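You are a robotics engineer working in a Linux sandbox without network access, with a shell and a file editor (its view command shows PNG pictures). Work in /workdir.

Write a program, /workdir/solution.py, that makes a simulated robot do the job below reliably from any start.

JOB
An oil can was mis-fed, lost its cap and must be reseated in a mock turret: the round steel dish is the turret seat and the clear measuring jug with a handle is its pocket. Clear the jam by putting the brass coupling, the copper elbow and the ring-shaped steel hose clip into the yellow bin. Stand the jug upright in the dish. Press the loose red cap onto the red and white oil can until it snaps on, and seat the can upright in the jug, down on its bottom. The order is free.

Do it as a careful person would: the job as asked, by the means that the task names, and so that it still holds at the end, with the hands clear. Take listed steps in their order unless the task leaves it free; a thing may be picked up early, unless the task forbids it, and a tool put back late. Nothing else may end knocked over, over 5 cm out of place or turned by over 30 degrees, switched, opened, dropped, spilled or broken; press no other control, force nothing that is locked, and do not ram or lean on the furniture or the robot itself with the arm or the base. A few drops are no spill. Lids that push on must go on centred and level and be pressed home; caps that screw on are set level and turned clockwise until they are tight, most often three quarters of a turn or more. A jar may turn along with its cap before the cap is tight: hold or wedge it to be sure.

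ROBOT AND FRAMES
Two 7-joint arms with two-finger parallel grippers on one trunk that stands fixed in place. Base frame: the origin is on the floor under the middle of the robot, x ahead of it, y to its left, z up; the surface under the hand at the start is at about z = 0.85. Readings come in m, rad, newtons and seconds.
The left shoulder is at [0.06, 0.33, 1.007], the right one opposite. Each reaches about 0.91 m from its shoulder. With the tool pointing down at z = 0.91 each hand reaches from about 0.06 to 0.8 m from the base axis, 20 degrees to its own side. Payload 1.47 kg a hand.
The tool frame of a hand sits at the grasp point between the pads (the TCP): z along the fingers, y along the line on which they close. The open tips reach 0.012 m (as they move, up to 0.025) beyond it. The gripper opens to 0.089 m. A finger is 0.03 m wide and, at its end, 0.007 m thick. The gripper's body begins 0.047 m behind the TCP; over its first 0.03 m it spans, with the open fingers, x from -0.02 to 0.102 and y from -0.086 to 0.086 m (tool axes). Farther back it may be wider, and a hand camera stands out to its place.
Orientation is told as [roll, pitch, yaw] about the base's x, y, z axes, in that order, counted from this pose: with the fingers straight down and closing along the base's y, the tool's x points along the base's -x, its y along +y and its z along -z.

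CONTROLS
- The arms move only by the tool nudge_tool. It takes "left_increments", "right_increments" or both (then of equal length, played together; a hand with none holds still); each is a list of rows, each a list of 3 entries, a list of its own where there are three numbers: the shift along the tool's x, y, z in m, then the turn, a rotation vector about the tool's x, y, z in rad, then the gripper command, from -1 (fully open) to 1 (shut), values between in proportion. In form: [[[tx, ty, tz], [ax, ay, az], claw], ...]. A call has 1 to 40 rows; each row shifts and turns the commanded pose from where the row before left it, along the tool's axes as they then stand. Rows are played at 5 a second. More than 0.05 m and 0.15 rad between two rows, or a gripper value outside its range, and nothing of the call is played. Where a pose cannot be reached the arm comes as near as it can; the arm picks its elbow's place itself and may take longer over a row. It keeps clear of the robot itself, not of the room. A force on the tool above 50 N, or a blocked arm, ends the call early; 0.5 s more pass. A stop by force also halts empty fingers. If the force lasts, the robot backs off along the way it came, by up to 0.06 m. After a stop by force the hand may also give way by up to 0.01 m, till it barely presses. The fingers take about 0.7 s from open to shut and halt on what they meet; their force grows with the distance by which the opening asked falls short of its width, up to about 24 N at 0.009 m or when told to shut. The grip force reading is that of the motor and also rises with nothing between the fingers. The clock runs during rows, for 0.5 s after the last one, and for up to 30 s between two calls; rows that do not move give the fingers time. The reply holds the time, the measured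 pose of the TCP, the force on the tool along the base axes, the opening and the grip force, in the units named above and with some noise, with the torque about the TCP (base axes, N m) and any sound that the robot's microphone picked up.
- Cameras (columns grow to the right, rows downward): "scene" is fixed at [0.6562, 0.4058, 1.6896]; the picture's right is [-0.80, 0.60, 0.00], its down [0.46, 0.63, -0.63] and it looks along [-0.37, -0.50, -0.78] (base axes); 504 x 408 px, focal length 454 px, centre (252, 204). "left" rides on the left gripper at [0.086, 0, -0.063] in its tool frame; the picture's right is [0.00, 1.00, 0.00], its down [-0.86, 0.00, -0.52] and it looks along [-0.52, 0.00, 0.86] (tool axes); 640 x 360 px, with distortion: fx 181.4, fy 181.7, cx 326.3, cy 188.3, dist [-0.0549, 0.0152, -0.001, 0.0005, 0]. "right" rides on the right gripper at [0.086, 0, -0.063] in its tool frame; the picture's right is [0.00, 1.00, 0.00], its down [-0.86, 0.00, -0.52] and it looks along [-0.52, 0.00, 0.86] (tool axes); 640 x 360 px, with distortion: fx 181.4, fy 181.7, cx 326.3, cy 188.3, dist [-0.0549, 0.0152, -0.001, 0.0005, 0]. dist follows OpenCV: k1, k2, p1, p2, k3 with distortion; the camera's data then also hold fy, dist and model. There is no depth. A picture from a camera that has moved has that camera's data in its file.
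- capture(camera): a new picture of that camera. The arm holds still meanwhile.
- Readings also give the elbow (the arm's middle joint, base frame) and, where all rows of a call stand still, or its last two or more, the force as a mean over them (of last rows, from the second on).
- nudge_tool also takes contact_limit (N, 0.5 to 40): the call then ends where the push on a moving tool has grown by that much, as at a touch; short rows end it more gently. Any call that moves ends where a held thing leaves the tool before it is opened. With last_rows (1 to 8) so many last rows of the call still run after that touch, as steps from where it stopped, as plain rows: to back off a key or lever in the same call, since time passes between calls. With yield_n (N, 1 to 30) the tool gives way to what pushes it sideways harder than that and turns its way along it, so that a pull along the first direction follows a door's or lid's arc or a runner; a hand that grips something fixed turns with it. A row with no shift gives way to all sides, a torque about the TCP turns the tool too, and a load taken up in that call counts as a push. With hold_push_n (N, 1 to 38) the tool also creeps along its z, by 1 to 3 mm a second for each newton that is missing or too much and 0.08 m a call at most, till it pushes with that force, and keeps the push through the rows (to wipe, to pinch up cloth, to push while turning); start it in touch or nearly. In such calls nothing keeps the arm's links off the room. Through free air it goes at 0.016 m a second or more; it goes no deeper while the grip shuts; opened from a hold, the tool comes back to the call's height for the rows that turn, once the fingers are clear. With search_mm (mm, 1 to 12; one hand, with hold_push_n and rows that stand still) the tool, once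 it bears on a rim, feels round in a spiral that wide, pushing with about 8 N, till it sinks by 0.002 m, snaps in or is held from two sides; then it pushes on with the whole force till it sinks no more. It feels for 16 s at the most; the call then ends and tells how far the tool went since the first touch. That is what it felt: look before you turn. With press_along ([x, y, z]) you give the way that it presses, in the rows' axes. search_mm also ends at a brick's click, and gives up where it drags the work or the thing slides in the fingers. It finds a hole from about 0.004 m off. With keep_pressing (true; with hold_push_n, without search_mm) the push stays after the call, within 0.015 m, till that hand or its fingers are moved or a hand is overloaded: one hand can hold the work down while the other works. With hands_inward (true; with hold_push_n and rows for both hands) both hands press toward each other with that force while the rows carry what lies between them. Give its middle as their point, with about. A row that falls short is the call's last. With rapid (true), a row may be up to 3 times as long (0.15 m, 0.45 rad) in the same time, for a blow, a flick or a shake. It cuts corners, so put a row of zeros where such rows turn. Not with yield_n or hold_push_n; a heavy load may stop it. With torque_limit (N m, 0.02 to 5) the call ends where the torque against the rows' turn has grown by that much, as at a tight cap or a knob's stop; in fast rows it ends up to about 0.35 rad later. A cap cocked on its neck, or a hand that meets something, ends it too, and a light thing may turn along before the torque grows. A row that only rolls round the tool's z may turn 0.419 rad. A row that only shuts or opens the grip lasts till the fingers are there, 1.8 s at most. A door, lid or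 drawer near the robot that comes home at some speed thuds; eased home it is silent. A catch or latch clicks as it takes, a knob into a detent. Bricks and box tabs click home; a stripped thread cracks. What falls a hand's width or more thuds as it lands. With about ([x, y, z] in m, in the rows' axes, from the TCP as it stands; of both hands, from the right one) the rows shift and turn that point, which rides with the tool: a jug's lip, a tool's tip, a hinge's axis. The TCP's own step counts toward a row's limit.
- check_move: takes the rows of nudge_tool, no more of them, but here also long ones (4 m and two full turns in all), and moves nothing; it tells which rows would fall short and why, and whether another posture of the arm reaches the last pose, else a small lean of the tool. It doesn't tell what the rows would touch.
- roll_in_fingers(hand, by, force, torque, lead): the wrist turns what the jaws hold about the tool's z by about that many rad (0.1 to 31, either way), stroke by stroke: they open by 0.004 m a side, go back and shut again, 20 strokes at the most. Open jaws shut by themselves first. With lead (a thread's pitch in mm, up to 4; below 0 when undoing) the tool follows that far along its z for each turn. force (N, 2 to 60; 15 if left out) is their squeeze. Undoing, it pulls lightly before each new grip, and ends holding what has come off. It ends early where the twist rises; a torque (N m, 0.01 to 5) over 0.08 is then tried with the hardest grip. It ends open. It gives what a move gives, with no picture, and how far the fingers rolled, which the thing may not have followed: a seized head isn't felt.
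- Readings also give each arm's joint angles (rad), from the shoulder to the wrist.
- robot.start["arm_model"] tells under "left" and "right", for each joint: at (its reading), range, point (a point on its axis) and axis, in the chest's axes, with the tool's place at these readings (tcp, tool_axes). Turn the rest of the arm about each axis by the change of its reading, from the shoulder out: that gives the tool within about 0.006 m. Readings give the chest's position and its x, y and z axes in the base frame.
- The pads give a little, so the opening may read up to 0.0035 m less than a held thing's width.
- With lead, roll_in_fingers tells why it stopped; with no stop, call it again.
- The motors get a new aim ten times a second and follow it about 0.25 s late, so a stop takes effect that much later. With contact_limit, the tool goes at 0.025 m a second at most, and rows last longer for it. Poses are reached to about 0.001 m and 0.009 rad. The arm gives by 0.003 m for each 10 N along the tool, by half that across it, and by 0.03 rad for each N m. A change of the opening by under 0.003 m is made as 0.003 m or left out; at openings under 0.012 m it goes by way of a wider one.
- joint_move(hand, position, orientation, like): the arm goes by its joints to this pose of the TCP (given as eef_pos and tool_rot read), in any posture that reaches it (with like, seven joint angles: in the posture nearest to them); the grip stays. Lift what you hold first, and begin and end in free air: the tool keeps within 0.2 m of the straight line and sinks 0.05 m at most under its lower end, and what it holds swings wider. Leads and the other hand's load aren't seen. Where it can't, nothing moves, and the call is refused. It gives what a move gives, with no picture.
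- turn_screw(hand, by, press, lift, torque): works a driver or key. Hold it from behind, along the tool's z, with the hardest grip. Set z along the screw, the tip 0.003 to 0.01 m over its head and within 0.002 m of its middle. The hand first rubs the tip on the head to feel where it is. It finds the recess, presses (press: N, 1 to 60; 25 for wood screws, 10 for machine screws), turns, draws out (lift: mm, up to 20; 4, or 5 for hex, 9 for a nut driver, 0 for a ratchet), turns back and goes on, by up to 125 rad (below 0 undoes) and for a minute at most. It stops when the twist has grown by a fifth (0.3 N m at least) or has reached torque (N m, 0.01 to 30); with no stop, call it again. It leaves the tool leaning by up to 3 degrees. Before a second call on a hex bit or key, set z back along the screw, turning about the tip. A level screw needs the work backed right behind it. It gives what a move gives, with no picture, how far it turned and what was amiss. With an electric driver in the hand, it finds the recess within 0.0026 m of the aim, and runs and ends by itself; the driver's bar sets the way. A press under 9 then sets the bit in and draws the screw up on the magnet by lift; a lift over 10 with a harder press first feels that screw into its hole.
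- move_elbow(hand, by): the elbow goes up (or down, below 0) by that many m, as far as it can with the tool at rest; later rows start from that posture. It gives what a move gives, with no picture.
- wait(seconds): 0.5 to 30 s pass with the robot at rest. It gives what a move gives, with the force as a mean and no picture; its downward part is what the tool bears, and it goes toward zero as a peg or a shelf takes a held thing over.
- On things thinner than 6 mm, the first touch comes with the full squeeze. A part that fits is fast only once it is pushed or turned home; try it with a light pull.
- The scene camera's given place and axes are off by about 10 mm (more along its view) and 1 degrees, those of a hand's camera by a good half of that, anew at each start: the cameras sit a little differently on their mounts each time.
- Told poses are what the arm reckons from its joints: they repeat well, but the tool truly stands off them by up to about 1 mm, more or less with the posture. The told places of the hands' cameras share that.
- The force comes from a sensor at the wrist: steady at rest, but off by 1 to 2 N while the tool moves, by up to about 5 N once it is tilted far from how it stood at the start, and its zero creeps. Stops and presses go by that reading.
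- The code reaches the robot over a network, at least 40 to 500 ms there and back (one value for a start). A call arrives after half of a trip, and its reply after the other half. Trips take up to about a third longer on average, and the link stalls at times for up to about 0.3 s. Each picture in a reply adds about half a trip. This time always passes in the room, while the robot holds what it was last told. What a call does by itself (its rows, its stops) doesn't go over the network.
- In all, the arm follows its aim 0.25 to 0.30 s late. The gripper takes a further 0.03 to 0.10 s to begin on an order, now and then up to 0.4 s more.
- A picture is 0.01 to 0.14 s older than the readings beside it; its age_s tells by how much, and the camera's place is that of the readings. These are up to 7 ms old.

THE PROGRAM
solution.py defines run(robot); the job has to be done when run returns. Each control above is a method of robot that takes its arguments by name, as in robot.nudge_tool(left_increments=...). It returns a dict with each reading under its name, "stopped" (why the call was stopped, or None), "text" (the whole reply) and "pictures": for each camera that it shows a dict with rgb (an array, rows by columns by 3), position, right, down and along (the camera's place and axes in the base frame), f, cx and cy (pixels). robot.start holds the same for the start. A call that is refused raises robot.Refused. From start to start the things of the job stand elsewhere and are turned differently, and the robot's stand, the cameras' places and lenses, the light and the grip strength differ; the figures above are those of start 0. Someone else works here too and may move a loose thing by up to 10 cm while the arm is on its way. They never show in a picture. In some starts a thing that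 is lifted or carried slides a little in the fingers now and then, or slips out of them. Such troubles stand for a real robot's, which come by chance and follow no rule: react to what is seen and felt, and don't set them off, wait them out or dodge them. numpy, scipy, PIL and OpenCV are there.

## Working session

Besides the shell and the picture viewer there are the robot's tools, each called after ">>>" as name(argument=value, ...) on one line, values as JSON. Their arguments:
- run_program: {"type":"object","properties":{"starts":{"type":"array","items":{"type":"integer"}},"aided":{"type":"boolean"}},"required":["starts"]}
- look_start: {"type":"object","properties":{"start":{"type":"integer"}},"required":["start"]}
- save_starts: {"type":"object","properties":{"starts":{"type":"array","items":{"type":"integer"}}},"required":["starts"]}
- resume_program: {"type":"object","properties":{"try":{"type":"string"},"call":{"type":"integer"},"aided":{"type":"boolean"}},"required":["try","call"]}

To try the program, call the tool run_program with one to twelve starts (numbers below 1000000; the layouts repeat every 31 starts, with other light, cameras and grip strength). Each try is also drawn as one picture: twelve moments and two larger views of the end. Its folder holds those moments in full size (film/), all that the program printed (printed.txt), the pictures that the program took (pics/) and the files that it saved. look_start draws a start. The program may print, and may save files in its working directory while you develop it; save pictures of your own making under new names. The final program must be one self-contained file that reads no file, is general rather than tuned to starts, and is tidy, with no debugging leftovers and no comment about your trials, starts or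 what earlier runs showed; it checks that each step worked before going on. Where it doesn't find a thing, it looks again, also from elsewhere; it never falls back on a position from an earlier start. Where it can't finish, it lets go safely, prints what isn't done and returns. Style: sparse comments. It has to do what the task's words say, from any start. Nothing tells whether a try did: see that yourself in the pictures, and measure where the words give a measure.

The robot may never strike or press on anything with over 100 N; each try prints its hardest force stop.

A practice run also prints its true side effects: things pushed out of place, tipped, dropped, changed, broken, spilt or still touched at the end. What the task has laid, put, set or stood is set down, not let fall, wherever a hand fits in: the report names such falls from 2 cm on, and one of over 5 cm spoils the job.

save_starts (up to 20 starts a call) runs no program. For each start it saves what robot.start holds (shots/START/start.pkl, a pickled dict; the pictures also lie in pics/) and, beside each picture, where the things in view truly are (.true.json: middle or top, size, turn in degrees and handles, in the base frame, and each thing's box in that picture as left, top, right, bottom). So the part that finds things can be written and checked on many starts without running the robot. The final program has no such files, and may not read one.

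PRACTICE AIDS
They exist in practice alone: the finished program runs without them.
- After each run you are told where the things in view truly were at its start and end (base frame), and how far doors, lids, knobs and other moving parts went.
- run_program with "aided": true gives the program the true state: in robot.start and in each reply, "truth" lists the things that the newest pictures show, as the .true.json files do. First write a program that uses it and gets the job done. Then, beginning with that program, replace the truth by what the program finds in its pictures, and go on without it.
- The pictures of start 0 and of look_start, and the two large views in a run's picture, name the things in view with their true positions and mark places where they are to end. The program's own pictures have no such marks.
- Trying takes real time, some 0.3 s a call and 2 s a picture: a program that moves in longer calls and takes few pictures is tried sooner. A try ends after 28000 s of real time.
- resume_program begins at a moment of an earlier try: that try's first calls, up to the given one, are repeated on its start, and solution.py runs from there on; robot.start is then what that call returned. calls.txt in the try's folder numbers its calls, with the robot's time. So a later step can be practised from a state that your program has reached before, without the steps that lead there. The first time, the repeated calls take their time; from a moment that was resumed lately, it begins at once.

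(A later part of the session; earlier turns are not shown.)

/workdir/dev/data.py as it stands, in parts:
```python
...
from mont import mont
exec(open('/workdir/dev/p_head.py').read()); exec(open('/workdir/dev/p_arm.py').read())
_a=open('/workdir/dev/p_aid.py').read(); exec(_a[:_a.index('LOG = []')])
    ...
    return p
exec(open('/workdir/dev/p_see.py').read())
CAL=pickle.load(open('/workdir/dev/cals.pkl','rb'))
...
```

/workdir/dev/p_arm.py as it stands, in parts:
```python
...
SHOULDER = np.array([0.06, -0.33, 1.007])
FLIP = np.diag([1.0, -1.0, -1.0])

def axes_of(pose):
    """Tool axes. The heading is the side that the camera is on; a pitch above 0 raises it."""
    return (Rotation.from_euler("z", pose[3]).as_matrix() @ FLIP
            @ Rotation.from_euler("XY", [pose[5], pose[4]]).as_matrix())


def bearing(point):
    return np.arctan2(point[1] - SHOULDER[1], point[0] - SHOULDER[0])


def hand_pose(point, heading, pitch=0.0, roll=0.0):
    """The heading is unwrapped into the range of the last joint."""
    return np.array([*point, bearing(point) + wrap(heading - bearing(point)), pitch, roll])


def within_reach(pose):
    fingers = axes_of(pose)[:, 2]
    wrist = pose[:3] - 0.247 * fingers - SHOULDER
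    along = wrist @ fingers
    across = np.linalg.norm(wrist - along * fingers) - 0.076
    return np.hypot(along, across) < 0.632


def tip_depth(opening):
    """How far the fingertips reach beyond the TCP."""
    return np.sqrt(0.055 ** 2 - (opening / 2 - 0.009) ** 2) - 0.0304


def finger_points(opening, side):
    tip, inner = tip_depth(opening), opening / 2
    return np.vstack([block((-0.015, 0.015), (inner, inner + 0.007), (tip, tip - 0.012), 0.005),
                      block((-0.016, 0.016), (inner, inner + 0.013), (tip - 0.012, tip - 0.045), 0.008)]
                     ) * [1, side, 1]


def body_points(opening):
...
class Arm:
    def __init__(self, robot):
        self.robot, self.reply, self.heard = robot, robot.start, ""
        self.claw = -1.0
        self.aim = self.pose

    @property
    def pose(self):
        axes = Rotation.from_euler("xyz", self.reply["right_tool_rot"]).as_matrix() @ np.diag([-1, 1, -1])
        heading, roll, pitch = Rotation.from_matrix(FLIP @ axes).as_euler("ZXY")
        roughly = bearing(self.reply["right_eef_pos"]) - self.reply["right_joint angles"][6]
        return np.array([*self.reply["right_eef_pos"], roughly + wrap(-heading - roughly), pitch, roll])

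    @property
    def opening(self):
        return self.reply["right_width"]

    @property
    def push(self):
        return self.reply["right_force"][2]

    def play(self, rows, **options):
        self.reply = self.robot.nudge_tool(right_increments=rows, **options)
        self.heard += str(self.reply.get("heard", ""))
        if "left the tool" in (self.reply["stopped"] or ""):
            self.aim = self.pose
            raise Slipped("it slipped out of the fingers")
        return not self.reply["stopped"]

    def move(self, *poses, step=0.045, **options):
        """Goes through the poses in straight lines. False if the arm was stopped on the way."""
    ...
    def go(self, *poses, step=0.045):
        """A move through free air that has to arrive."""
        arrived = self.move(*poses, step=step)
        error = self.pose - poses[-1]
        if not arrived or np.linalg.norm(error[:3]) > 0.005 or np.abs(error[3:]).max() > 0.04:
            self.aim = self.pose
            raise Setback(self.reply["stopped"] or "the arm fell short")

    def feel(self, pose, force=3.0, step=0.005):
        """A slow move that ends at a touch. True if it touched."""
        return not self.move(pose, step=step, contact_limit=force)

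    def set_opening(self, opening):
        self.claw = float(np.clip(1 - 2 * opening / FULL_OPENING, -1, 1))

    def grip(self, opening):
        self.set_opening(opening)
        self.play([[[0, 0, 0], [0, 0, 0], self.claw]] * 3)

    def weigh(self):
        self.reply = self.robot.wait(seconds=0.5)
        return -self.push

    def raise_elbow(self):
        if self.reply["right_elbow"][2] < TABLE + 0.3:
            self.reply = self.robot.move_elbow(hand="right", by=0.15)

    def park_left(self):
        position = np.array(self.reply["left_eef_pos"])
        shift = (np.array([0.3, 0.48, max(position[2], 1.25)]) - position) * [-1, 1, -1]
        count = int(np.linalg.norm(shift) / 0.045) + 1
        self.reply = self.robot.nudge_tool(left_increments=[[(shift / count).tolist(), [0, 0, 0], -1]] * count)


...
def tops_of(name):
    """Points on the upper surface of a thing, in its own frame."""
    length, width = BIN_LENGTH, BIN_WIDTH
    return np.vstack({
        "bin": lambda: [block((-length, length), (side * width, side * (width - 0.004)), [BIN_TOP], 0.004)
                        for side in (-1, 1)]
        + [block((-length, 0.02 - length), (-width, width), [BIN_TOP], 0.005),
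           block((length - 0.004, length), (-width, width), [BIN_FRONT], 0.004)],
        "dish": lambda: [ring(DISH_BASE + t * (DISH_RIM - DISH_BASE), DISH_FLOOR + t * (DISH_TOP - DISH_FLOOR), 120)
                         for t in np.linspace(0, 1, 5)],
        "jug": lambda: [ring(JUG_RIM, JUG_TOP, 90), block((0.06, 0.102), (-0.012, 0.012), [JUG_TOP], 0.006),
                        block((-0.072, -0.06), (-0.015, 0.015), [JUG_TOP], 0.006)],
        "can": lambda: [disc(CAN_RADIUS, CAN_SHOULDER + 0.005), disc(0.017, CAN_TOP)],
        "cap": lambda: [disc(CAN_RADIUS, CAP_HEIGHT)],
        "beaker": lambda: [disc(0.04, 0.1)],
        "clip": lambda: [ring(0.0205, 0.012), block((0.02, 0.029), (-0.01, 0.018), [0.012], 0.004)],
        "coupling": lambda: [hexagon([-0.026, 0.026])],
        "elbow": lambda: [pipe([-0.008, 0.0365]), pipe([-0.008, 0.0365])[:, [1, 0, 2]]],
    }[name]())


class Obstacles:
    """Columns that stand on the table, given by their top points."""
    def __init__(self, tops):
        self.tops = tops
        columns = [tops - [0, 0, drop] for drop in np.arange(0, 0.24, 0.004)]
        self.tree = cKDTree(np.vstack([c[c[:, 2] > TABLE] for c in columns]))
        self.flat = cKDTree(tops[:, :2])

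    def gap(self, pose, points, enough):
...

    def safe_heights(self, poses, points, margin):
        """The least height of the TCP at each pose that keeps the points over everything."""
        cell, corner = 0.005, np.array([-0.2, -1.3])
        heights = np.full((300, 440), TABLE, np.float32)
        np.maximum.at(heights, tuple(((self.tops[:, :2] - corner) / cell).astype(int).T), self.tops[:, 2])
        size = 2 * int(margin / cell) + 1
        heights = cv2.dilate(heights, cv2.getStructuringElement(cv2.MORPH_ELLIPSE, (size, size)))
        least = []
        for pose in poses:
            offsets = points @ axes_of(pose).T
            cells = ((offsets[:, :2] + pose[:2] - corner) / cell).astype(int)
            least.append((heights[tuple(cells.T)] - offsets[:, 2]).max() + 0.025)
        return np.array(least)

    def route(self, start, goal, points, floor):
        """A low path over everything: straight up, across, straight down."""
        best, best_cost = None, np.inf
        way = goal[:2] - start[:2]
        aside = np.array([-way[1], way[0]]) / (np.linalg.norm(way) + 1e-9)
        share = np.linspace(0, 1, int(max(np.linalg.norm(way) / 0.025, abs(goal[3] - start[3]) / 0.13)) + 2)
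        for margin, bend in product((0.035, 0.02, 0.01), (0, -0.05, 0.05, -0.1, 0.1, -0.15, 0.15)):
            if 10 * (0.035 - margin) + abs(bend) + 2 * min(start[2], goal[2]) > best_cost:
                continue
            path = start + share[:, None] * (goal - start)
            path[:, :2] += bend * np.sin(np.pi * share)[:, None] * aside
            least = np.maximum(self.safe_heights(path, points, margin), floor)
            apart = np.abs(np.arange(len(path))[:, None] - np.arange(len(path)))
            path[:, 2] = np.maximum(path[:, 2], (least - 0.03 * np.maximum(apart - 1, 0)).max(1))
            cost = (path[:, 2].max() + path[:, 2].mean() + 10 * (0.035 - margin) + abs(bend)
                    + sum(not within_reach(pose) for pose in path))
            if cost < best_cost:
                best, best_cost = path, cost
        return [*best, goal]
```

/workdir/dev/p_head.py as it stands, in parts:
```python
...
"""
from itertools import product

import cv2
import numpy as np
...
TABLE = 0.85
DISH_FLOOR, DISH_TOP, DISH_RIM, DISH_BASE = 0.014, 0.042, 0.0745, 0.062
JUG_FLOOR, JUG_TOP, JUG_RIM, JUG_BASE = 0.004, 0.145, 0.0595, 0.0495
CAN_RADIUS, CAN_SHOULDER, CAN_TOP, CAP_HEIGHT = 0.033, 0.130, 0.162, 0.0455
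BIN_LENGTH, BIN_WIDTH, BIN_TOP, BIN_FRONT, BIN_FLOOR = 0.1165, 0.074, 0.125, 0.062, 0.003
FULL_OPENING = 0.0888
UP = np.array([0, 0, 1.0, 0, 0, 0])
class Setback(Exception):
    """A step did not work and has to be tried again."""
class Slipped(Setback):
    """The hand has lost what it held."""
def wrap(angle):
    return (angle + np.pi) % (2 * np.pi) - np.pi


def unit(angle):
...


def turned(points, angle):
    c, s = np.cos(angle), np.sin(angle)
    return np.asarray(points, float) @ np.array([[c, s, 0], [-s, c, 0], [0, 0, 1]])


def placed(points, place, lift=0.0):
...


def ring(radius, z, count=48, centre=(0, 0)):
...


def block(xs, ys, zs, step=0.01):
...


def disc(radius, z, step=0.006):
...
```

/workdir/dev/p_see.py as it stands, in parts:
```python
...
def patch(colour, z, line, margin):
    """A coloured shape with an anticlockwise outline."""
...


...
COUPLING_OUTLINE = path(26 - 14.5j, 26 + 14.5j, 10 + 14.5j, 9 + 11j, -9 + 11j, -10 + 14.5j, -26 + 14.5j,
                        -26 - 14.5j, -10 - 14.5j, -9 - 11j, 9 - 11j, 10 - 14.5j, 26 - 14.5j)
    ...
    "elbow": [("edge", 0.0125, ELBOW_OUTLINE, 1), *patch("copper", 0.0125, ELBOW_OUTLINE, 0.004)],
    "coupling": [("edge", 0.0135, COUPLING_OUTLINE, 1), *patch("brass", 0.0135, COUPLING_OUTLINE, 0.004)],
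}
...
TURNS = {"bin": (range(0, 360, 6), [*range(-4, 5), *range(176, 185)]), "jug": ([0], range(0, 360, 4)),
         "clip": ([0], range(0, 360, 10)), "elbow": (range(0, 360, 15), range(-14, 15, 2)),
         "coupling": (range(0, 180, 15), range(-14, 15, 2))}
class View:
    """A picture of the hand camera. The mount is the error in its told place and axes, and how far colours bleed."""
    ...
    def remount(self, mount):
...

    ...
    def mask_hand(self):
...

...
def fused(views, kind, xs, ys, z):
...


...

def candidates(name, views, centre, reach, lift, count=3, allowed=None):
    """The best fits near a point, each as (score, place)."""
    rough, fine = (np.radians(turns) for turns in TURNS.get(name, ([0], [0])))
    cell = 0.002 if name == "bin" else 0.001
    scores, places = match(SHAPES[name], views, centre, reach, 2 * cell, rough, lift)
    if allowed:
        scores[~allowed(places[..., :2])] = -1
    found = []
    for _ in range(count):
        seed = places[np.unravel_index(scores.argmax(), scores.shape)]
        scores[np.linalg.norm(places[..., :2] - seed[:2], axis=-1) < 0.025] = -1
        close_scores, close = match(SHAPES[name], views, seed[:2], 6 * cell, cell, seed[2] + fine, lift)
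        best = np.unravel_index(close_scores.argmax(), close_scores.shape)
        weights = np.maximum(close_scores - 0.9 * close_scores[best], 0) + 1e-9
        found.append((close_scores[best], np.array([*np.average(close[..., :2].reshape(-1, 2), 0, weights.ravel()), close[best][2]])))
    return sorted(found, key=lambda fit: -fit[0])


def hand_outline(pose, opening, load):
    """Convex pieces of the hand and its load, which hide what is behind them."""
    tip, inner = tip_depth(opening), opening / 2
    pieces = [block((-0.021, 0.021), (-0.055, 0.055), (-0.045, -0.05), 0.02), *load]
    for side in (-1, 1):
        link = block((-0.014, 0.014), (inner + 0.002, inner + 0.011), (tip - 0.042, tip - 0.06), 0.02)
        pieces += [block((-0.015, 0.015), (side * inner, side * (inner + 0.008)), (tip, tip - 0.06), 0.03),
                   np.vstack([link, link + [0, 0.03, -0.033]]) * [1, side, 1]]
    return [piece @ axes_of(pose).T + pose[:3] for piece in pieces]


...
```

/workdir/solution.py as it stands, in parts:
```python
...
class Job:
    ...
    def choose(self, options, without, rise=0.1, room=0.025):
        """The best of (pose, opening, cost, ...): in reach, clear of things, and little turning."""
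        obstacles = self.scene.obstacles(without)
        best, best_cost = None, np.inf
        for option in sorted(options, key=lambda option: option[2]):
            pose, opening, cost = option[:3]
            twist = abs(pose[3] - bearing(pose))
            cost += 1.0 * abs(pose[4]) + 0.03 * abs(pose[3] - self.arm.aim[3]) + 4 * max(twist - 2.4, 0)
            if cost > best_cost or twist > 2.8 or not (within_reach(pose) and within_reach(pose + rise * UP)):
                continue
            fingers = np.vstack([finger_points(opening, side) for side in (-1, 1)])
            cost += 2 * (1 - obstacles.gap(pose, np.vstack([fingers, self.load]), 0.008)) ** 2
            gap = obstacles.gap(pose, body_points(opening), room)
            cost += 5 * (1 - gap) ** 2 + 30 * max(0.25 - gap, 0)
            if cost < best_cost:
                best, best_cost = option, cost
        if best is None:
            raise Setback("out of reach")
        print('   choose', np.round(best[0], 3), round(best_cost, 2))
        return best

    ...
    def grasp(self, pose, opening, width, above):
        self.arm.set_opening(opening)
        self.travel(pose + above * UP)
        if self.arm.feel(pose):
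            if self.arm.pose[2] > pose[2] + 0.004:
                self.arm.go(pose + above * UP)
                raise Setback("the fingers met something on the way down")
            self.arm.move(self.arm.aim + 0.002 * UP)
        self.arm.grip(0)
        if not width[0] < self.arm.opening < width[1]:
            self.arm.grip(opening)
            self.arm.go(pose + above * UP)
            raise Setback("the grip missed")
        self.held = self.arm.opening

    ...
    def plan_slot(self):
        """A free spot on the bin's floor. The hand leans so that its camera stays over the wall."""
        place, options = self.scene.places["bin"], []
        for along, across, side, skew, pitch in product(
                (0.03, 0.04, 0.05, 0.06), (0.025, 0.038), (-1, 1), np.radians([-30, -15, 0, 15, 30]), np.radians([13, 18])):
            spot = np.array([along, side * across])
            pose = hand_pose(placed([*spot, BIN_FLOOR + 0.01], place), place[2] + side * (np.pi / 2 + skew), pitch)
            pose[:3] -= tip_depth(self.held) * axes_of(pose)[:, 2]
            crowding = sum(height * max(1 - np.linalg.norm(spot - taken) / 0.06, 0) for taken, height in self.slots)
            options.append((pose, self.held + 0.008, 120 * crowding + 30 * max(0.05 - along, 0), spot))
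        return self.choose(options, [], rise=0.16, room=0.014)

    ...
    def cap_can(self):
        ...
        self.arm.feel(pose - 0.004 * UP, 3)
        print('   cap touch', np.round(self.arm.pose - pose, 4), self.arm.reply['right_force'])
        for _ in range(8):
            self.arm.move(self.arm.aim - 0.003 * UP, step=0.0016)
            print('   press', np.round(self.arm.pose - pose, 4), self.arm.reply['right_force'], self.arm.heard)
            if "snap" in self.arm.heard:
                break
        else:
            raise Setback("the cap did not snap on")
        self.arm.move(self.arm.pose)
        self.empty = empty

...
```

View /workdir/dev/m1.png

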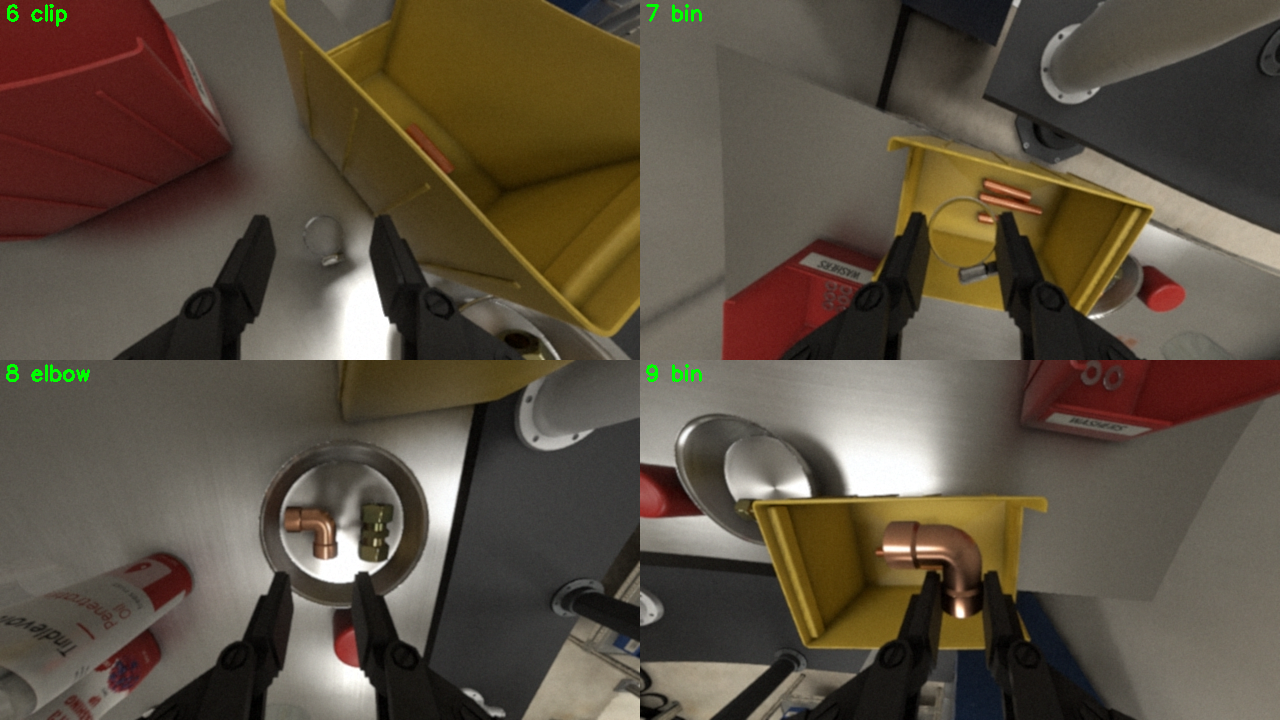

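```bash
cd /workdir/dev; cp p_job.py p_job_v1.py; cp p_arm.py p_arm_v1.py
python - <<'E'
s=open('p_arm.py').read()
s=s.replace('''        self.claw = -1.0
''','''        self.claw, self.load = -1.0, np.zeros((0, 3))
''')
s=s.replace('''    def play(self, rows, **options):
        self.reply = self.robot.nudge_tool(right_increments=rows, **options)
''','''    @property
    def points(self):
        """The hand and its load, in the tool frame."""
        opening = max(self.opening, FULL_OPENING * (1 - self.claw) / 2)
        return np.vstack([finger_points(opening), body_points(opening), self.load])

    def call(self, control, **arguments):
        try:
            return getattr(self.robot, control)(**arguments)
        except self.robot.Refused as refusal:
            raise Setback(f"{control} was refused: {refusal}") from refusal

    def play(self, rows, **options):
        self.reply = self.call("nudge_tool", right_increments=rows, **options)
''')
s=s.replace('self.robot.wait(seconds=0.5)','self.call("wait", seconds=0.5)')
s=s.replace('''    def raise_elbow(self):
        if self.reply["right_elbow"][2] < TABLE + 0.3:
            self.reply = self.robot.move_elbow(hand="right", by=0.15)''','''    def raise_elbow(self, least=TABLE + 0.3):
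        if self.reply["right_elbow"][2] < least:
            self.reply = self.call("move_elbow", hand="right", by=0.15)''')
s=s.replace('self.robot.nudge_tool(left_increments=','self.call("nudge_tool", left_increments=')
s=s.replace('''def finger_points(opening, side):
    tip, inner = tip_depth(opening), opening / 2
    return np.vstack([block((-0.015, 0.015), (inner, inner + 0.007), (tip, tip - 0.012), 0.005),
                      block((-0.016, 0.016), (inner, inner + 0.013), (tip - 0.012, tip - 0.045), 0.008)]
                     ) * [1, side, 1]
''','''def finger_points(opening):
    tip, inner = tip_depth(opening), opening / 2
    finger = np.vstack([block((-0.015, 0.015), (inner, inner + 0.007), (tip, tip - 0.012), 0.005),
                        block((-0.016, 0.016), (inner, inner + 0.013), (tip - 0.012, tip - 0.045), 0.008)])
    return np.vstack([finger, finger * [1, -1, 1]])
''')
s=s.replace('''        "beaker": lambda''','''        "bottle": lambda: [disc(0.045, 0.17), disc(0.028, 0.225)],
        "beaker": lambda''')
s=s.replace('''    def safe_heights(self, poses, points, margin):
        """The least height of the TCP at each pose that keeps the points over everything."""
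        cell, corner = 0.005, np.array([-0.2, -1.3])
        heights = np.full((300, 440), TABLE, np.float32)''','''    def safe_heights(self, poses, points, ground, margin=0.02):
        """The least height of the TCP at each pose that keeps the points over everything and over the ground."""
        cell, corner = 0.005, np.array([-0.2, -1.3])
        heights = np.full((300, 440), TABLE + ground, np.float32)''')
s=s.replace("def route(self, start, goal, points, floor):","def route(self, start, goal, points, ground):")
s=s.replace("least = np.maximum(self.safe_heights(path, points, margin), floor)","least = self.safe_heights(path, points, ground, margin)")
s=s.replace('''        self.flat = cKDTree(tops[:, :2])
''','')
s=s.replace('''FLIP = np.diag''','''CAMERA = np.array([0.086, 0, -0.063])
FLIP = np.diag''')
open('p_arm.py','w').write(s)
h=open('p_head.py').read()
h=h.replace("from itertools import product\n","from itertools import product\nfrom types import SimpleNamespace\n")
h=h.replace('''def turned(''','''def apart(a, b):
    return np.linalg.norm(np.asarray(a)[..., :2] - np.asarray(b)[..., :2], axis=-1)


def turned(''')
open('p_head.py','w').write(h)
s=open('p_arm.py').read()
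s=s.replace("apart = np.abs(np.arange(len(path))[:, None] - np.arange(len(path)))","steps = np.abs(np.arange(len(path))[:, None] - np.arange(len(path)))").replace("np.maximum(apart - 1, 0)","np.maximum(steps - 1, 0)")
open('p_arm.py','w').write(s)
s=open('p_see.py').read()
s=s.replace('''("edge", 0.0135, COUPLING_OUTLINE, 1), *patch("brass", 0.0135, COUPLING_OUTLINE, 0.004)''','''("edge", 0.019, COUPLING_OUTLINE, 1), *patch("brass", 0.019, COUPLING_OUTLINE, 0.004)''')
s=s.replace('''    pieces = [block((-0.021, 0.021), (-0.055, 0.055), (-0.045, -0.05), 0.02), *load]''','''    pieces = [block((-0.021, 0.021), (-0.055, 0.055), (-0.045, -0.05), 0.02), load]''')
s=s.replace("for piece in pieces]","for piece in pieces if len(piece)]")
s=s.replace("np.linalg.norm(places[..., :2] - seed[:2], axis=-1) < 0.025","apart(places, seed) < 0.025")
s=s.replace('''        scores[~allowed(places[..., :2])] = -1
    found = []
    for _ in range(count):
''','''        scores[~allowed(places)] = -1
    found = []
    while len(found) < count and scores.max() > 0:
''')
s=s.replace('''    if allowed:
        scores[~allowed(places)] = -1''','''    scores[~allowed(places)] = -1''').replace("lift, count=3, allowed=None):","lift, allowed, count=3):")
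s=s.replace('''    return sorted(found, key=lambda fit: -fit[0])''','''    return found''')
open('p_see.py','w').write(s)
E
cat > p_scene.py <<'E'


# ---------------------------------------------------------------- where things are

PARTS = ("clip", "elbow", "coupling")
BENCH, BENCH_REACH = (0.53, -0.17), (0.32, 0.55)
# The least score of a thing that is in plain view. A survey takes them in this order.
LEAST = {"dish": 0.65, "bin": 0.4, "cap": 0.55, "can": 0.5, "jug": 0.45, "bottle": 0.5, "beaker": 0.65,
         "elbow": 0.42, "coupling": 0.36, "clip": 0.5}
FOOTPRINTS = {"cap": 0.045, "can": 0.045, "jug": 0.06, "bottle": 0.045, "beaker": 0.045}


class Scene:
    def __init__(self, arm):
        self.arm = arm
        self.mount = np.zeros(7)
        self.places, self.doubts = {}, []
        self.wanted = list(LEAST)
        self.red_tops = np.array([[0, 0, TABLE + 0.01]])

    @property
    def capped(self):
        return "can" not in self.wanted

    def look(self, clear_load=False):
        picture = self.arm.call("capture", camera="right")["pictures"]["right"]
        return View(picture, self.mount, hand_outline(self.arm.pose, self.arm.opening, [] if clear_load else self.arm.load))

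    def in_dish(self, places, within=DISH_BASE):
        return apart(places, self.places.get("dish", [np.inf, 0])) < within

    def in_bin(self, places, margin=0.0):
        place = self.places.get("bin", np.array([9.0, 0, 0]))
        local = np.abs((places[..., :2] - place[:2]) @ unit(place[2] + np.array([0, np.pi / 2])).T)
        return (local < np.array([BIN_LENGTH, BIN_WIDTH]) + margin).all(-1)

    def support(self, name, place):
        """How high above the table a thing stands at that place."""
        height = DISH_FLOOR if name != "dish" and self.in_dish(place) else 0.0
        if name == "cap" and self.capped:
            return height + CAN_SHOULDER + (JUG_FLOOR if height else 0)
        return height

    def base(self, name):
        return placed([0, 0, 0], self.places[name], self.support(name, self.places[name]))

    def tops(self, name):
        return turned(tops_of(name), self.places[name][2]) + self.base(name)

    def obstacles(self, without=()):
        return Obstacles(np.vstack([self.red_tops] + [self.tops(name) for name in self.places if name not in without]))

    def find(self, name, views, centre, reach, allowed):
        """The best fit on the table or in the dish, as (score, place)."""
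        def on_table(places):
            return allowed(places) & ((name == "dish") | ~self.in_dish(places))
        fits = candidates(name, views, centre, reach, self.support(name, [0, 0]), on_table)
        dish = self.places.get("dish")
        if name in (*PARTS, "jug", "cap") and dish is not None and apart(dish, centre) < np.max(reach) + DISH_BASE:
            fits += candidates(name, views, dish[:2], DISH_BASE, self.support(name, dish), self.in_dish, 2)
        return max(fits, key=lambda fit: fit[0], default=(0.0, None))

    def take_stock(self, views, held=None):
        """Finds everything anew. Places where a closer look has shown nothing are passed over."""
        self.places = {}
        for name in self.wanted:
            def free(places):
                taken = [(self.places[other], size) for other, size in FOOTPRINTS.items() if other in self.places]
                taken += [(place, 0.025) for other, place in self.doubts if other == name]
                return np.all([~self.in_bin(places), *(apart(places, place) > size for place, size in taken)], 0)
            score, place = self.find(name, views, BENCH, BENCH_REACH, free)
            if score > 0.6 * LEAST[name]:
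                self.places[name] = place
        xs, ys = (np.arange(middle - 0.15 - reach, middle + 0.15 + reach, 0.008) for middle, reach in zip(BENCH, BENCH_REACH))
        rows, columns = np.nonzero(fused(views, "red", xs, ys, BIN_TOP - 0.01) > 0.3)
        tops = np.column_stack([xs[rows], ys[columns], np.full(len(rows), TABLE + BIN_TOP)])
        self.red_tops = np.vstack([self.red_tops[:1], tops[~self.in_bin(tops, 0.01)]])

    def spot(self, name, view):
        """Where one picture shows a thing, near where it was; None if it does not."""
        score, place = self.find(name, [view], self.places[name][:2], 0.13, lambda places: (name == "bin") | ~self.in_bin(places))
        return place if score > LEAST[name] else None

    def update(self, name, view):
        """Takes a thing's place from the picture, and with it the dish and the parts beside it.

        Returns how far it has moved, or None if it is not seen.
        """
        old = self.places[name]
        beside = [other for other in ("dish", *PARTS) if other in self.places and other != name
                  and name != "bin" and apart(self.places[other], old) < DISH_RIM + 0.01]
        for other in beside:
            place = self.spot(other, view)
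            if place is not None:
                self.places[other] = place
        place = self.spot(name, view)
        if place is None:
            return None
        if name == "jug" and apart(place, old) < 0.006:
            place[2] = old[2]
        self.places[name] = place
        if name == "cap":
            base, agreeing = fit_cap([view], self.base(name), 0.0005)
            if agreeing > 12:
                place[:2] = base[:2]
        return apart(place, old)

    def forget(self, name):
        self.doubts = self.doubts[-2:] + [(name, self.places.pop(name))]

    def shows_in_bin(self, name, view):
        fits = candidates(name, [view], self.places["bin"][:2], BIN_LENGTH, BIN_FLOOR, lambda places: self.in_bin(places, -0.015))
        return any(score > 0.85 * LEAST[name] for score, _ in fits)
E
cat > p_job.py <<'E'


# ---------------------------------------------------------------- the job

# x, y, heading and pitch in degrees.
SURVEY = [(0.42, -0.40, 130, 0), (0.42, -0.12, 175, 0), (0.42, 0.10, 180, 0), (0.42, 0.10, 90, 0),
          (0.55, -0.10, 10, 20), (0.60, -0.36, 0, 20), (0.48, -0.36, -90, 10)]
PITCHES = np.radians([0, 12, 24, 36, 48])
HEADINGS = np.radians(np.arange(0, 360, 15))
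MOVED = 0.012
TRIES = 7

# Grips in a part's own frame: middle, direction of closing, width of the part, opening before.
GRIPS = {
    "coupling": [((0, 0), np.pi / 2, 0.031, 0.041), ((0, 0), 0, 0.052, 0.064)],
    "elbow": [((0.030, 0), np.pi / 2, 0.025, 0.035), ((0, 0.030), 0, 0.025, 0.035),
              ((0.012, 0.006), 0, 0.048, 0.061), ((0.006, 0.012), np.pi / 2, 0.048, 0.061)],
    "clip": [((0, 0), angle, 0.041, 0.056) for angle in np.radians([75, 90, 105, 120])] + [((0.004, 0), 0, 0.049, 0.062)],
}


class Job:
    def __init__(self, robot):
        self.arm = Arm(robot)
        self.scene = Scene(self.arm)
        self.held = None
        self.surveys = 0
        self.slots, self.failed, self.lost_over_bin = [], [], set()

    # ---- getting about

    def choose(self, options, without, rise=0.1, room=0.025):
        """The best of (pose, opening, cost, ...): in reach, clear of things, and little turning."""
        obstacles = self.scene.obstacles(without)
        best, best_cost = None, np.inf
        for option in sorted(options, key=lambda option: option[2]):
            pose, opening, cost = option[:3]
            twist = abs(pose[3] - bearing(pose))
            cost += abs(pose[4]) + 0.03 * abs(pose[3] - self.arm.aim[3]) + 4 * max(twist - 2.4, 0)
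            cost += 0.8 * sum(apart(pose, other) < 0.015 and np.abs(pose - other)[3:].max() < 0.3 for other in self.failed)
            if cost > best_cost or twist > 2.8 or not (within_reach(pose) and within_reach(pose + rise * UP)):
                continue
            cost += 2 * (1 - obstacles.gap(pose, np.vstack([finger_points(opening), self.arm.load]), 0.008)) ** 2
            gap = obstacles.gap(pose, body_points(opening), room)
            cost += 5 * (1 - gap) ** 2 + 30 * max(0.25 - gap, 0)
            if cost < best_cost:
                best, best_cost = option, cost
        if best is None:
            raise Setback("it is out of reach")
        return best

    def holds(self, name):
        return self.held is not None and self.held.name == name

    @property
    def ground(self):
        """The height over which the hand and its load keep, wherever they go."""
        return DISH_TOP if self.holds("jug") else 0.085

    def travel(self, goal):
        start, step = self.arm.aim, 0.03 if self.held else 0.045
        if apart(goal, start) < 0.012 and np.abs(goal[3:] - start[3:]).max() < 0.15:
            return self.arm.go(goal, step=step)
        self.arm.raise_elbow()
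        ground = CAN_TOP if not self.held and apart(goal, start) > 0.12 else self.ground
        self.arm.go(*self.scene.obstacles().route(start, goal, self.arm.points, ground), step=step)

    def raised(self, pose):
        """The pose, lifted as far as it takes to stand over everything."""
        least = self.scene.obstacles().safe_heights([pose], self.arm.points, self.ground)[0]
        return pose + max(least - pose[2], 0) * UP

    def rise(self):
        goal = self.raised(self.arm.aim)
        if goal[2] > self.arm.aim[2]:
            self.arm.move(goal, step=0.025)

    def look(self):
        return self.scene.look(clear_load=self.holds("jug"))

    def overlook(self, name, pose):
        """A pose turned like the given one from which the camera looks almost straight down on a thing."""
        tops = self.scene.tops(name)
        top = np.array([*self.scene.places[name][:2], tops[:, 2].max()])
        slant = np.clip(pose[4], 0.2, 0.45)
        for distance in np.arange(0.11 + apart(tops, top).max(), 0.4, 0.03):
            offset = axes_of(pose) @ (CAMERA + distance * np.array([-np.sin(slant), 0, np.cos(slant)]))
            over = np.array([*(top - offset), *pose[3:]])
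            if self.raised(over)[2] < over[2] + 0.03:
                break
        choices = [self.raised(pose + share * (over - pose)) for share in (1, 0.5, 0)]
        return next(filter(within_reach, choices), choices[-1])

    def approach(self, name, plan, hover=None):
        """Goes to where a thing can be seen from, until it is where it was thought to be, and plans from there."""
        missed = False
        for _ in range(5):
            pose, opening = plan()[:2]
            if not self.held:
                self.arm.set_opening(opening)
            if missed:
                pose = pose - np.copysign(0.9, pose[3] - bearing(pose)) * np.eye(6)[3]
            self.travel(self.raised(pose + hover * UP) if hover and not missed else self.overlook(name, pose))
            moved = self.scene.update(name, self.look())
            if moved is None and missed:
                break
            if moved is not None and moved < MOVED:
                return plan()
            missed = moved is None
        self.scene.forget(name)
        raise Setback(f"the {name} is not where it was seen")

    # ---- looking round

    def survey(self):
        """Looks over the bench, from somewhere else each time."""
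        self.arm.set_opening(0.02)
        shift, turn = 0.04 * min(self.surveys, 1) * unit(2.4 * self.surveys), -15 * (self.surveys % 3)
        self.surveys += 1
        views = []
        for x, y, heading, pitch in SURVEY:
            pose = hand_pose((x + shift[0], y + shift[1], TABLE + 0.3), np.radians(heading + turn), np.radians(pitch))
            if self.arm.move(self.arm.aim + max(pose[2] - self.arm.aim[2], 0) * UP, pose):
                self.arm.aim = self.arm.pose
                views.append(self.look())
        if not views:
            raise Setback("the hand could not look round")
        self.scene.take_stock(views)
        return views

    def calibrate(self, groups):
        """Fits the camera's mount to pictures of the cap, and reads the survey again with it."""
        mount, agreeing = fit_mount(groups)
        views = [view for group, _ in groups for view in group]
        if agreeing > 10 * len(views):
            self.scene.mount = mount
        for view in views:
            view.remount(self.scene.mount)
            view.mask_hand()
        if agreeing <= 10 * len(views):
            raise Setback("the pictures of the cap do not agree")

    def get_bearings(self):
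        self.arm.park_left()
        self.arm.raise_elbow(np.inf)
        views = self.survey()
        self.need("cap", again=False)
        groups = [(list(views), self.scene.places["cap"])]
        self.calibrate(groups)
        self.scene.take_stock(views)
        self.need("cap", again=False)
        for count in range(4):
            base = self.scene.base("cap")
            self.travel(self.overlook("cap", hand_pose(base, bearing(base) + (-1) ** (count + 1) * np.pi / 2)))
            view = self.look()
            moved = self.scene.update("cap", view)
            if moved is None:
                raise Setback("the cap is not where it was seen")
            if moved > 0.02:
                groups.append(([], self.scene.places["cap"]))
            groups[-1][0].append(view)
            if count and moved <= 0.02:
                break
        self.calibrate(groups)
        cap = self.scene.places["cap"]
        self.scene.take_stock(views)
        self.scene.places["cap"] = cap

    def need(self, *names, again=True):
        """Looks round again unless all of them are in the hand or at a known place."""
        missing = [name for name in names if name not in self.scene.places and not self.holds(name)]
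        if missing and not again:
            raise Setback(f"the {missing[0]} is nowhere to be seen")
        if missing:
            self.put_back()
            self.survey()
            self.need(*names, again=False)

    # ---- taking and letting go

    def grasp(self, name, pose, opening, widths):
        self.arm.set_opening(opening)
        self.travel(pose + max(0.06, TABLE + 0.135 - pose[2]) * UP)
        for above in (0.04, 0.0):
            touched = self.arm.feel(pose + above * UP)
            place = self.scene.spot(name, self.look())
            if place is not None and apart(place, self.scene.places[name]) > 1.5 * MOVED:
                self.scene.places[name] = place
                raise Setback(f"the {name} has moved")
            if touched and self.arm.pose[2] > pose[2] + 0.004:
                self.failed.append(pose)
                raise Setback("the fingers met something on the way down")
        if touched:
            self.arm.move(self.arm.aim + 0.002 * UP)
        self.arm.grip(0)
        if not widths[0] < self.arm.opening < widths[1]:
            self.failed.append(pose)
            self.arm.grip(opening)
            raise Setback("the grip missed")
        self.take(name)

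    def take(self, name):
        """Notes that the hand now holds the thing, and how."""
        pose, base, points = self.arm.pose, self.scene.base(name), self.scene.tops(name)
        place = self.scene.places.pop(name)
        if name == "jug":
            handle = block((0.08, 0.102), (-0.012, 0.012), (0.035, JUG_TOP))
            points = base + turned(np.vstack([ring(JUG_BASE, 0), ring(JUG_RIM, 0.1), ring(JUG_RIM, JUG_TOP), handle]), place[2])
        elif name == "cap":
            base = base - [0, 0, CAN_SHOULDER * self.scene.capped]
            points = np.vstack([ring(CAN_RADIUS, z) + base for z in np.linspace(0, points[0, 2] - base[2], 4)])
        else:
            points = points - [0, 0, 0.005]
        self.arm.load = (points - pose[:3]) @ axes_of(pose)
        self.held = SimpleNamespace(name=name, place=place, pose=pose, base=base, width=self.arm.opening)

    def check_hold(self):
        if self.arm.opening < 0.6 * self.held.width:
            raise Slipped("it slipped out of the fingers")

    def lift(self, empty, weight):
        """Lifts what was gripped a little, and tells whether the hand bears at least that weight."""
        self.arm.go(self.arm.aim + 0.02 * UP, step=0.01)
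        return self.arm.weigh() - empty > weight

    def let_go(self, place):
        self.scene.places[self.held.name] = np.array(place)
        self.held, self.arm.load = None, np.zeros((0, 3))

    def release(self, place, room=0.008):
        self.arm.grip(self.held.width + room)
        self.let_go(place)
        self.rise()

    def put_back(self):
        """Sets down what the hand holds where it came from."""
        if self.held:
            self.travel(self.held.pose + 0.05 * UP)
            self.arm.feel(self.held.pose - 0.006 * UP)
            self.release(self.held.place, 0.014)

    def plan_set_down(self, name, height, without, rise):
        """Puts the base of the held thing at that height over the middle of another."""
        centre, held, options = self.scene.base(name) + [0, 0, height], self.held, []
        for turn in HEADINGS:
            point = centre + turned(held.pose[:3] - held.base, turn)
            options.append((hand_pose(point, held.pose[3] + turn, *held.pose[4:]), held.width + 0.008, -held.pose[4], turn))
        return self.choose(options, without, rise)

    def set_down(self, pose, above, force, too_high):
        """Lowers the held thing until it stands."""
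        self.travel(pose + above * UP)
        touched = self.arm.feel(pose - 0.01 * UP, force)
        if self.arm.pose[2] > pose[2] + too_high:
            self.failed.append(pose)
            raise Setback("it met something on the way down")
        return touched

    # ---- the parts

    def plan_part(self, name):
        place, floor, options = self.scene.places[name], self.scene.base(name)[2], []
        for (middle, closing, width, opening), side, pitch in product(GRIPS[name], (-1, 1), PITCHES):
            tips = placed([*middle, 0], place)
            tips[2] = floor + (0.0015 if name == "clip" else 0.005) + 0.015 * np.sin(pitch)
            pose = hand_pose(tips, place[2] + closing + side * np.pi / 2, pitch)
            pose[:3] -= tip_depth(width) * axes_of(pose)[:, 2]
            options.append((pose, opening, 20 * width, width))
        return self.choose(options, [name], rise=0.16)

    def plan_slot(self):
        """A free spot on the bin's floor. The hand leans so that its camera stays over the wall."""
        place, options = self.scene.places["bin"], []
        for along, across, side, skew, pitch in product(
                (0.03, 0.04, 0.05, 0.06), (0.025, 0.038), (-1, 1), np.radians([-30, -15, 0, 15, 30]), np.radians([13, 18])):
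            spot = np.array([along, side * across])
            pose = hand_pose(placed([*spot, BIN_FLOOR + 0.01], place), place[2] + side * (np.pi / 2 + skew), pitch)
            pose[:3] -= tip_depth(self.held.width) * axes_of(pose)[:, 2]
            crowding = sum(height * max(1 - apart(spot, taken) / 0.06, 0) for taken, height in self.slots)
            options.append((pose, self.held.width + 0.008, 120 * crowding + 30 * max(0.05 - along, 0), spot))
        return self.choose(options, [], rise=0.16, room=0.014)

    def fell_in_bin(self, name):
        if name not in self.lost_over_bin:
            return False
        base = self.scene.base("bin")
        self.travel(self.overlook("bin", hand_pose(base, bearing(base))))
        return self.scene.shows_in_bin(name, self.look())

    def clear(self, name):
        self.need("bin")
        if self.held or not self.fell_in_bin(name):
            self.need(name, "bin")
            self.move_to_bin(name)
        self.scene.places.pop(name, None)
        self.scene.wanted.remove(name)

    def move_to_bin(self, name):
        if not self.held:
            pose, opening, _, width = self.approach(name, lambda: self.plan_part(name))
            self.grasp(name, pose, opening, (width - 0.009, width + 0.009))
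            self.lost_over_bin.discard(name)
        pose, _, _, spot = self.approach("bin", self.plan_slot, hover=0.16)
        self.set_down(pose, 0.135, 2.5, 0.04)
        self.check_hold()
        self.release([*self.arm.pose[:2], 0])
        self.travel(self.raised(pose + 0.16 * UP))
        self.scene.update("bin", self.look())
        if not self.scene.in_bin(self.scene.places[name], -0.005):
            raise Setback("the bin had moved")
        self.slots.append((spot, tops_of(name)[:, 2].max()))

    # ---- the jug

    def plan_jug_grip(self):
        place, base, options = self.scene.places["jug"], self.scene.base("jug"), []
        slope = (JUG_RIM - JUG_BASE) / JUG_TOP
        for around, side, pitch in product(np.radians([-120, -105, -90, -75, -60, 60, 75, 90, 105, 120]), (-1, 1), PITCHES):
            point = base + [*(JUG_RIM - 0.002) * unit(place[2] + around), JUG_TOP - 0.008]
            pose = hand_pose(point, place[2] + around + side * np.pi / 2, pitch, side * slope)
            options.append((pose, 0.04, 0.3 * abs(abs(around) - np.pi / 2)))
        return self.choose(options, ["jug"])

    def jug_stands(self):
        return "jug" in self.scene.places and self.scene.in_dish(self.scene.places["jug"], 0.016)

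    def stand_jug(self):
        self.need("jug", "dish")
        if any(self.scene.in_dish(self.scene.places[name]) for name in PARTS if name in self.scene.places):
            raise Setback("the dish is not empty")
        if not self.held:
            pose, opening, _ = self.approach("jug", self.plan_jug_grip)
            if self.jug_stands():
                return
            empty = self.arm.weigh()
            self.grasp("jug", pose, opening, (-1, 0.012))
            if not self.lift(empty, 0.7):
                self.release(self.held.place, 0.034)
                raise Setback("the jug did not come along")
        pose, _, _, turn = self.approach("dish", lambda: self.plan_set_down("dish", DISH_FLOOR, ["dish"], 0.06), hover=0.055)
        if not self.set_down(pose, 0.045, 3, 0.012):
            raise Setback("the jug did not meet the dish's floor")
        self.release([*self.scene.places["dish"][:2], self.held.place[2] + turn], 0.024)
        self.approach("jug", lambda: (self.arm.aim, 0.03))
        if not self.jug_stands():
            raise Setback("the jug does not stand in the dish")

    # ---- the can

    def plan_cap_grip(self):
        goal = self.scene.base("jug" if self.scene.capped else "can") + [0, 0, CAN_TOP + 0.07]
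        least = next((pitch for pitch in PITCHES if within_reach(hand_pose(goal, bearing(goal) + 0.4, pitch))), PITCHES[-1])
        options = []
        for heading, pitch in product(HEADINGS, PITCHES[PITCHES >= least]):
            height = tip_depth(2 * CAN_RADIUS) * np.cos(pitch) + 0.015 * np.sin(pitch) + 0.005
            options.append((hand_pose(self.scene.base("cap") + [0, 0, height], heading, pitch), 0.085, 2 * pitch))
        return self.choose(options, ["cap"])

    def pick_cap(self):
        pose, opening, _ = self.approach("cap", self.plan_cap_grip)
        self.grasp("cap", pose, opening, (0.058, 0.07))

    def measure_cap(self):
        """Sees how the cap sits in the fingers."""
        held, pose = self.held, self.arm.pose
        turn = pose[3] - held.pose[3]
        base, agreeing = fit_cap([self.look()], pose[:3] + turned(held.base - held.pose[:3], turn))
        if agreeing >= 10:
            held.base = held.pose[:3] + turned(base - pose[:3], -turn)

    def press_cap(self, pose):
        self.arm.heard = ""
        resting = self.arm.weigh()
        if not self.set_down(pose, 0.042, 3, 0.006):
            raise Setback("the cap did not meet the can")
        for _ in range(10):
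            if "snap" in self.arm.heard or self.arm.push + resting > 30:
                break
            self.arm.move(self.arm.aim - 0.003 * UP, step=0.0016)
        self.arm.move(self.arm.pose)
        return resting

    def cap_can(self):
        self.need("cap", "can")
        if not self.held:
            self.pick_cap()

        def plan():
            return self.plan_set_down("can", CAN_SHOULDER, ["can"], 0.07)
        self.approach("can", plan)
        self.measure_cap()
        pose = plan()[0]
        self.travel(pose + 0.042 * UP)
        empty = self.press_cap(pose)
        pressed = self.arm.pose
        if not self.lift(empty, 1.3):
            raise Setback("the cap did not snap on")
        self.arm.feel(pressed, 2)
        self.scene.wanted.remove("can")
        self.scene.places["cap"] = self.scene.places.pop("can")
        self.take("cap")

    def can_is_seated(self):
        self.approach("cap", lambda: (self.arm.aim, self.arm.opening))
        expected = self.scene.base("cap")
        base, _ = fit_cap([self.look()], expected)
        return self.jug_stands() and apart(base, self.scene.places["jug"]) < 0.03 and abs(base[2] - expected[2]) < 0.01

    def seat_can(self):
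        self.need("cap", "jug", "dish")
        if not self.jug_stands():
            if not self.holds("jug"):
                self.put_back()
            self.stand_jug()
        if not self.held:
            if self.can_is_seated():
                return
            self.pick_cap()
        pose = self.approach("jug", lambda: self.plan_set_down("jug", JUG_FLOOR, ["jug", "dish"], 0.17))[0]
        if not self.jug_stands():
            raise Setback("the jug is out of the dish")
        if not self.set_down(pose, 0.16, 4, 0.006):
            raise Setback("the can did not meet the jug's bottom")
        self.check_hold()
        self.release(self.scene.places["jug"], 0.01)
        if not self.can_is_seated():
            raise Setback("the can is not seated")

    # ---- the whole

    def note_slip(self):
        if self.held:
            name, below = self.held.name, self.arm.pose
            if self.scene.in_bin(below, 0.03):
                self.lost_over_bin.add(name)
            self.let_go([*below[:2], self.held.place[2]])

    def attempt(self, step, *arguments, tries=TRIES):
        """Tries a step until it works. After every second setback, what is held is gripped anew."""
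        for count in range(tries):
            try:
                if count:
                    self.rise()
                if count and count % 2 == 0:
                    self.put_back()
                step(*arguments)
                return True
            except Setback as setback:
                print(" ".join([step.__name__, *arguments]).replace("_", " ") + f": {setback}")
                if isinstance(setback, Slipped):
                    self.note_slip()
        return False

    def stand_clear(self):
        self.rise()
        self.put_back()
        self.arm.move(self.arm.aim + max(TABLE + 0.32 - self.arm.aim[2], 0) * UP)

    def run(self):
        self.attempt(self.get_bearings, tries=3)
        undone = []

        def do(lacking, step, *arguments):
            if self.attempt(step, *arguments):
                return True
            undone.append(lacking)
            self.attempt(self.stand_clear, tries=2)
            return False
        for name in PARTS:
            do(f"the {name} is not in the bin", self.clear, name)
        stands = do("the jug does not stand in the dish", self.stand_jug)
        if do("the cap is not on the can", self.cap_can) and stands:
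            do("the can is not seated in the jug", self.seat_can)
        else:
            undone.append("the can is not seated in the jug")
        self.attempt(self.stand_clear, tries=2)
        print("Not done: " + "; ".join(undone) + "." if undone else "Done.")


def run(robot):
    Job(robot).run()
E
cat > p_tail_dev.py <<'E'


import pickle, builtins, traceback
NAMES = {'steel parts dish': 'dish', 'parts bin': 'bin', 'hose clip': 'clip', 'measuring jug': 'jug', 'penetrating oil can': 'can',
         'lid': 'cap', 'copper elbow': 'elbow', 'fluxed brass coupling': 'coupling', 'lab beaker': 'beaker', 'washing-up liquid': 'bottle'}
def true_places(things):
    out = {}
    bins = [t for t in things if t['name'] == 'parts bin']
    for t in things:
        n = NAMES.get(t['name'])
        if n is None: continue
        if n == 'bin' and (t['centre'][0] > min(b['centre'][0] for b in bins) or 'red' in str(t.get('colour'))): continue
        c, a = np.array(t['centre'][:2]), np.radians(t['yaw'])
        if n == 'jug': c = c - 0.0143 * unit(a)
        if n == 'bin': a -= np.pi / 2
        if n == 'clip': a -= np.pi / 2; c = c - 0.0046 * unit(a)
        if n == 'elbow': c = c + 0.0163 * unit(a - np.pi / 4); a += np.pi / 2
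        out[n] = np.array([*c, a])
    return out
LOG, _out, TRUE, CTX = [], [], {}, {}
np.set_printoptions(precision=4, suppress=True, linewidth=200)
def dbg(*a):
    _out.append('%6.1f ' % CTX['arm'].reply['time'] + ' '.join(str(x) for x in a))
def print(*a):
    dbg('PRINT', *a, '|', CTX['arm'].pose, CTX['arm'].opening, CTX['arm'].reply.get('stopped')); builtins.print(*a)
def _wrap(cls, name, after):
    f = getattr(cls, name)
    def g(self, *a, **k):
        r = f(self, *a, **k); after(self, r, *a, **k); return r
    g.__name__ = name
    setattr(cls, name, g)
def _call(self, r, control, **k):
    if 'truth' in r: TRUE.update(true_places(r['truth']))
    if control == 'capture':
        LOG.append(dict(tag=CTX.get('tag', ''), cam='right', pic=r['pictures']['right'], truth=r.get('truth', []), load=self.load, mount=CTX['scene'].mount,
                        r={k: v for k, v in self.reply.items() if k not in ('pictures', 'truth', 'text')}))
    elif 'contact_limit' in k and r['stopped']: dbg('  touch', np.array(r['right_eef_pos']), r['right_force'])
    elif r.get('stopped'): dbg('  STOP', r['stopped'])
    if r.get('heard'): dbg('  heard', r['heard'], np.array(r['right_eef_pos']), r['right_force'])
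_wrap(Arm, 'call', _call)
_wrap(Arm, '__init__', lambda s, r, *a: CTX.update(arm=s))
_wrap(Scene, '__init__', lambda s, r, *a: CTX.update(scene=s))
def _find(self, r, name, views, *a):
    e = ''
    if name in TRUE and r[1] is not None:
        d = r[1] - TRUE[name]; e = 'err %.1f %.1f %d' % (d[0] * 1000, d[1] * 1000, np.degrees(wrap(d[2])) if name in TURNS else 0)
    dbg('  find', name, 'n%d' % len(views), 'pic', len(LOG) - 1, '%.2f' % r[0], r[1], e)
    if len(views) == 1: LOG[-1]['tag'] += ' ' + name
_wrap(Scene, 'find', _find)
_wrap(Job, 'choose', lambda s, r, *a, **k: dbg('  choose', r[0]))
_wrap(Job, 'calibrate', lambda s, r, *a: dbg('mount', s.scene.mount))
_wrap(Job, 'take', lambda s, r, n: dbg('take', n, s.held.width))
_wrap(Job, 'set_down', lambda s, r, p, *a: dbg('set_down', r, s.arm.pose - p))
_wrap(Job, 'lift', lambda s, r, e, w: dbg('weight %.2f' % (-s.arm.push - e)))
_fit_cap, _fit_mount = fit_cap, fit_mount
def fit_cap(views, base, play=0.02):
    r = _fit_cap(views, base, play); dbg('  fit_cap', play, r[0], (r[0] - base) * 1000, r[1], 'true', TRUE.get('cap')); return r
def fit_mount(g):
    r = _fit_mount(g); dbg('  fit_mount', [len(v) for v, _ in g], r[1]); return r
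_attempt = Job.attempt
def _att(self, step, *a, **k):
    dbg('STEP', step.__name__, *a); return _attempt(self, step, *a, **k)
Job.attempt = _att
_run = run
def run(robot):
    try:
        _run(robot)
    except Exception:
        _out.append(traceback.format_exc()); raise
    finally:
        pickle.dump(LOG, open('log.pkl', 'wb'))
        open('dbg.txt', 'w').write('\n'.join(_out) + '\n')
E
cat > mk.sh <<'E'
cd /workdir/dev
cat p_head.py p_arm.py p_see.py p_scene.py p_job.py $@ > ../solution.py
python -m py_compile ../solution.py; rm -rf ../__pycache__
E
sh mk.sh p_tail_dev.py; wc ../solution.py
```

```text
 1202  6663 57467 ../solution.py
```

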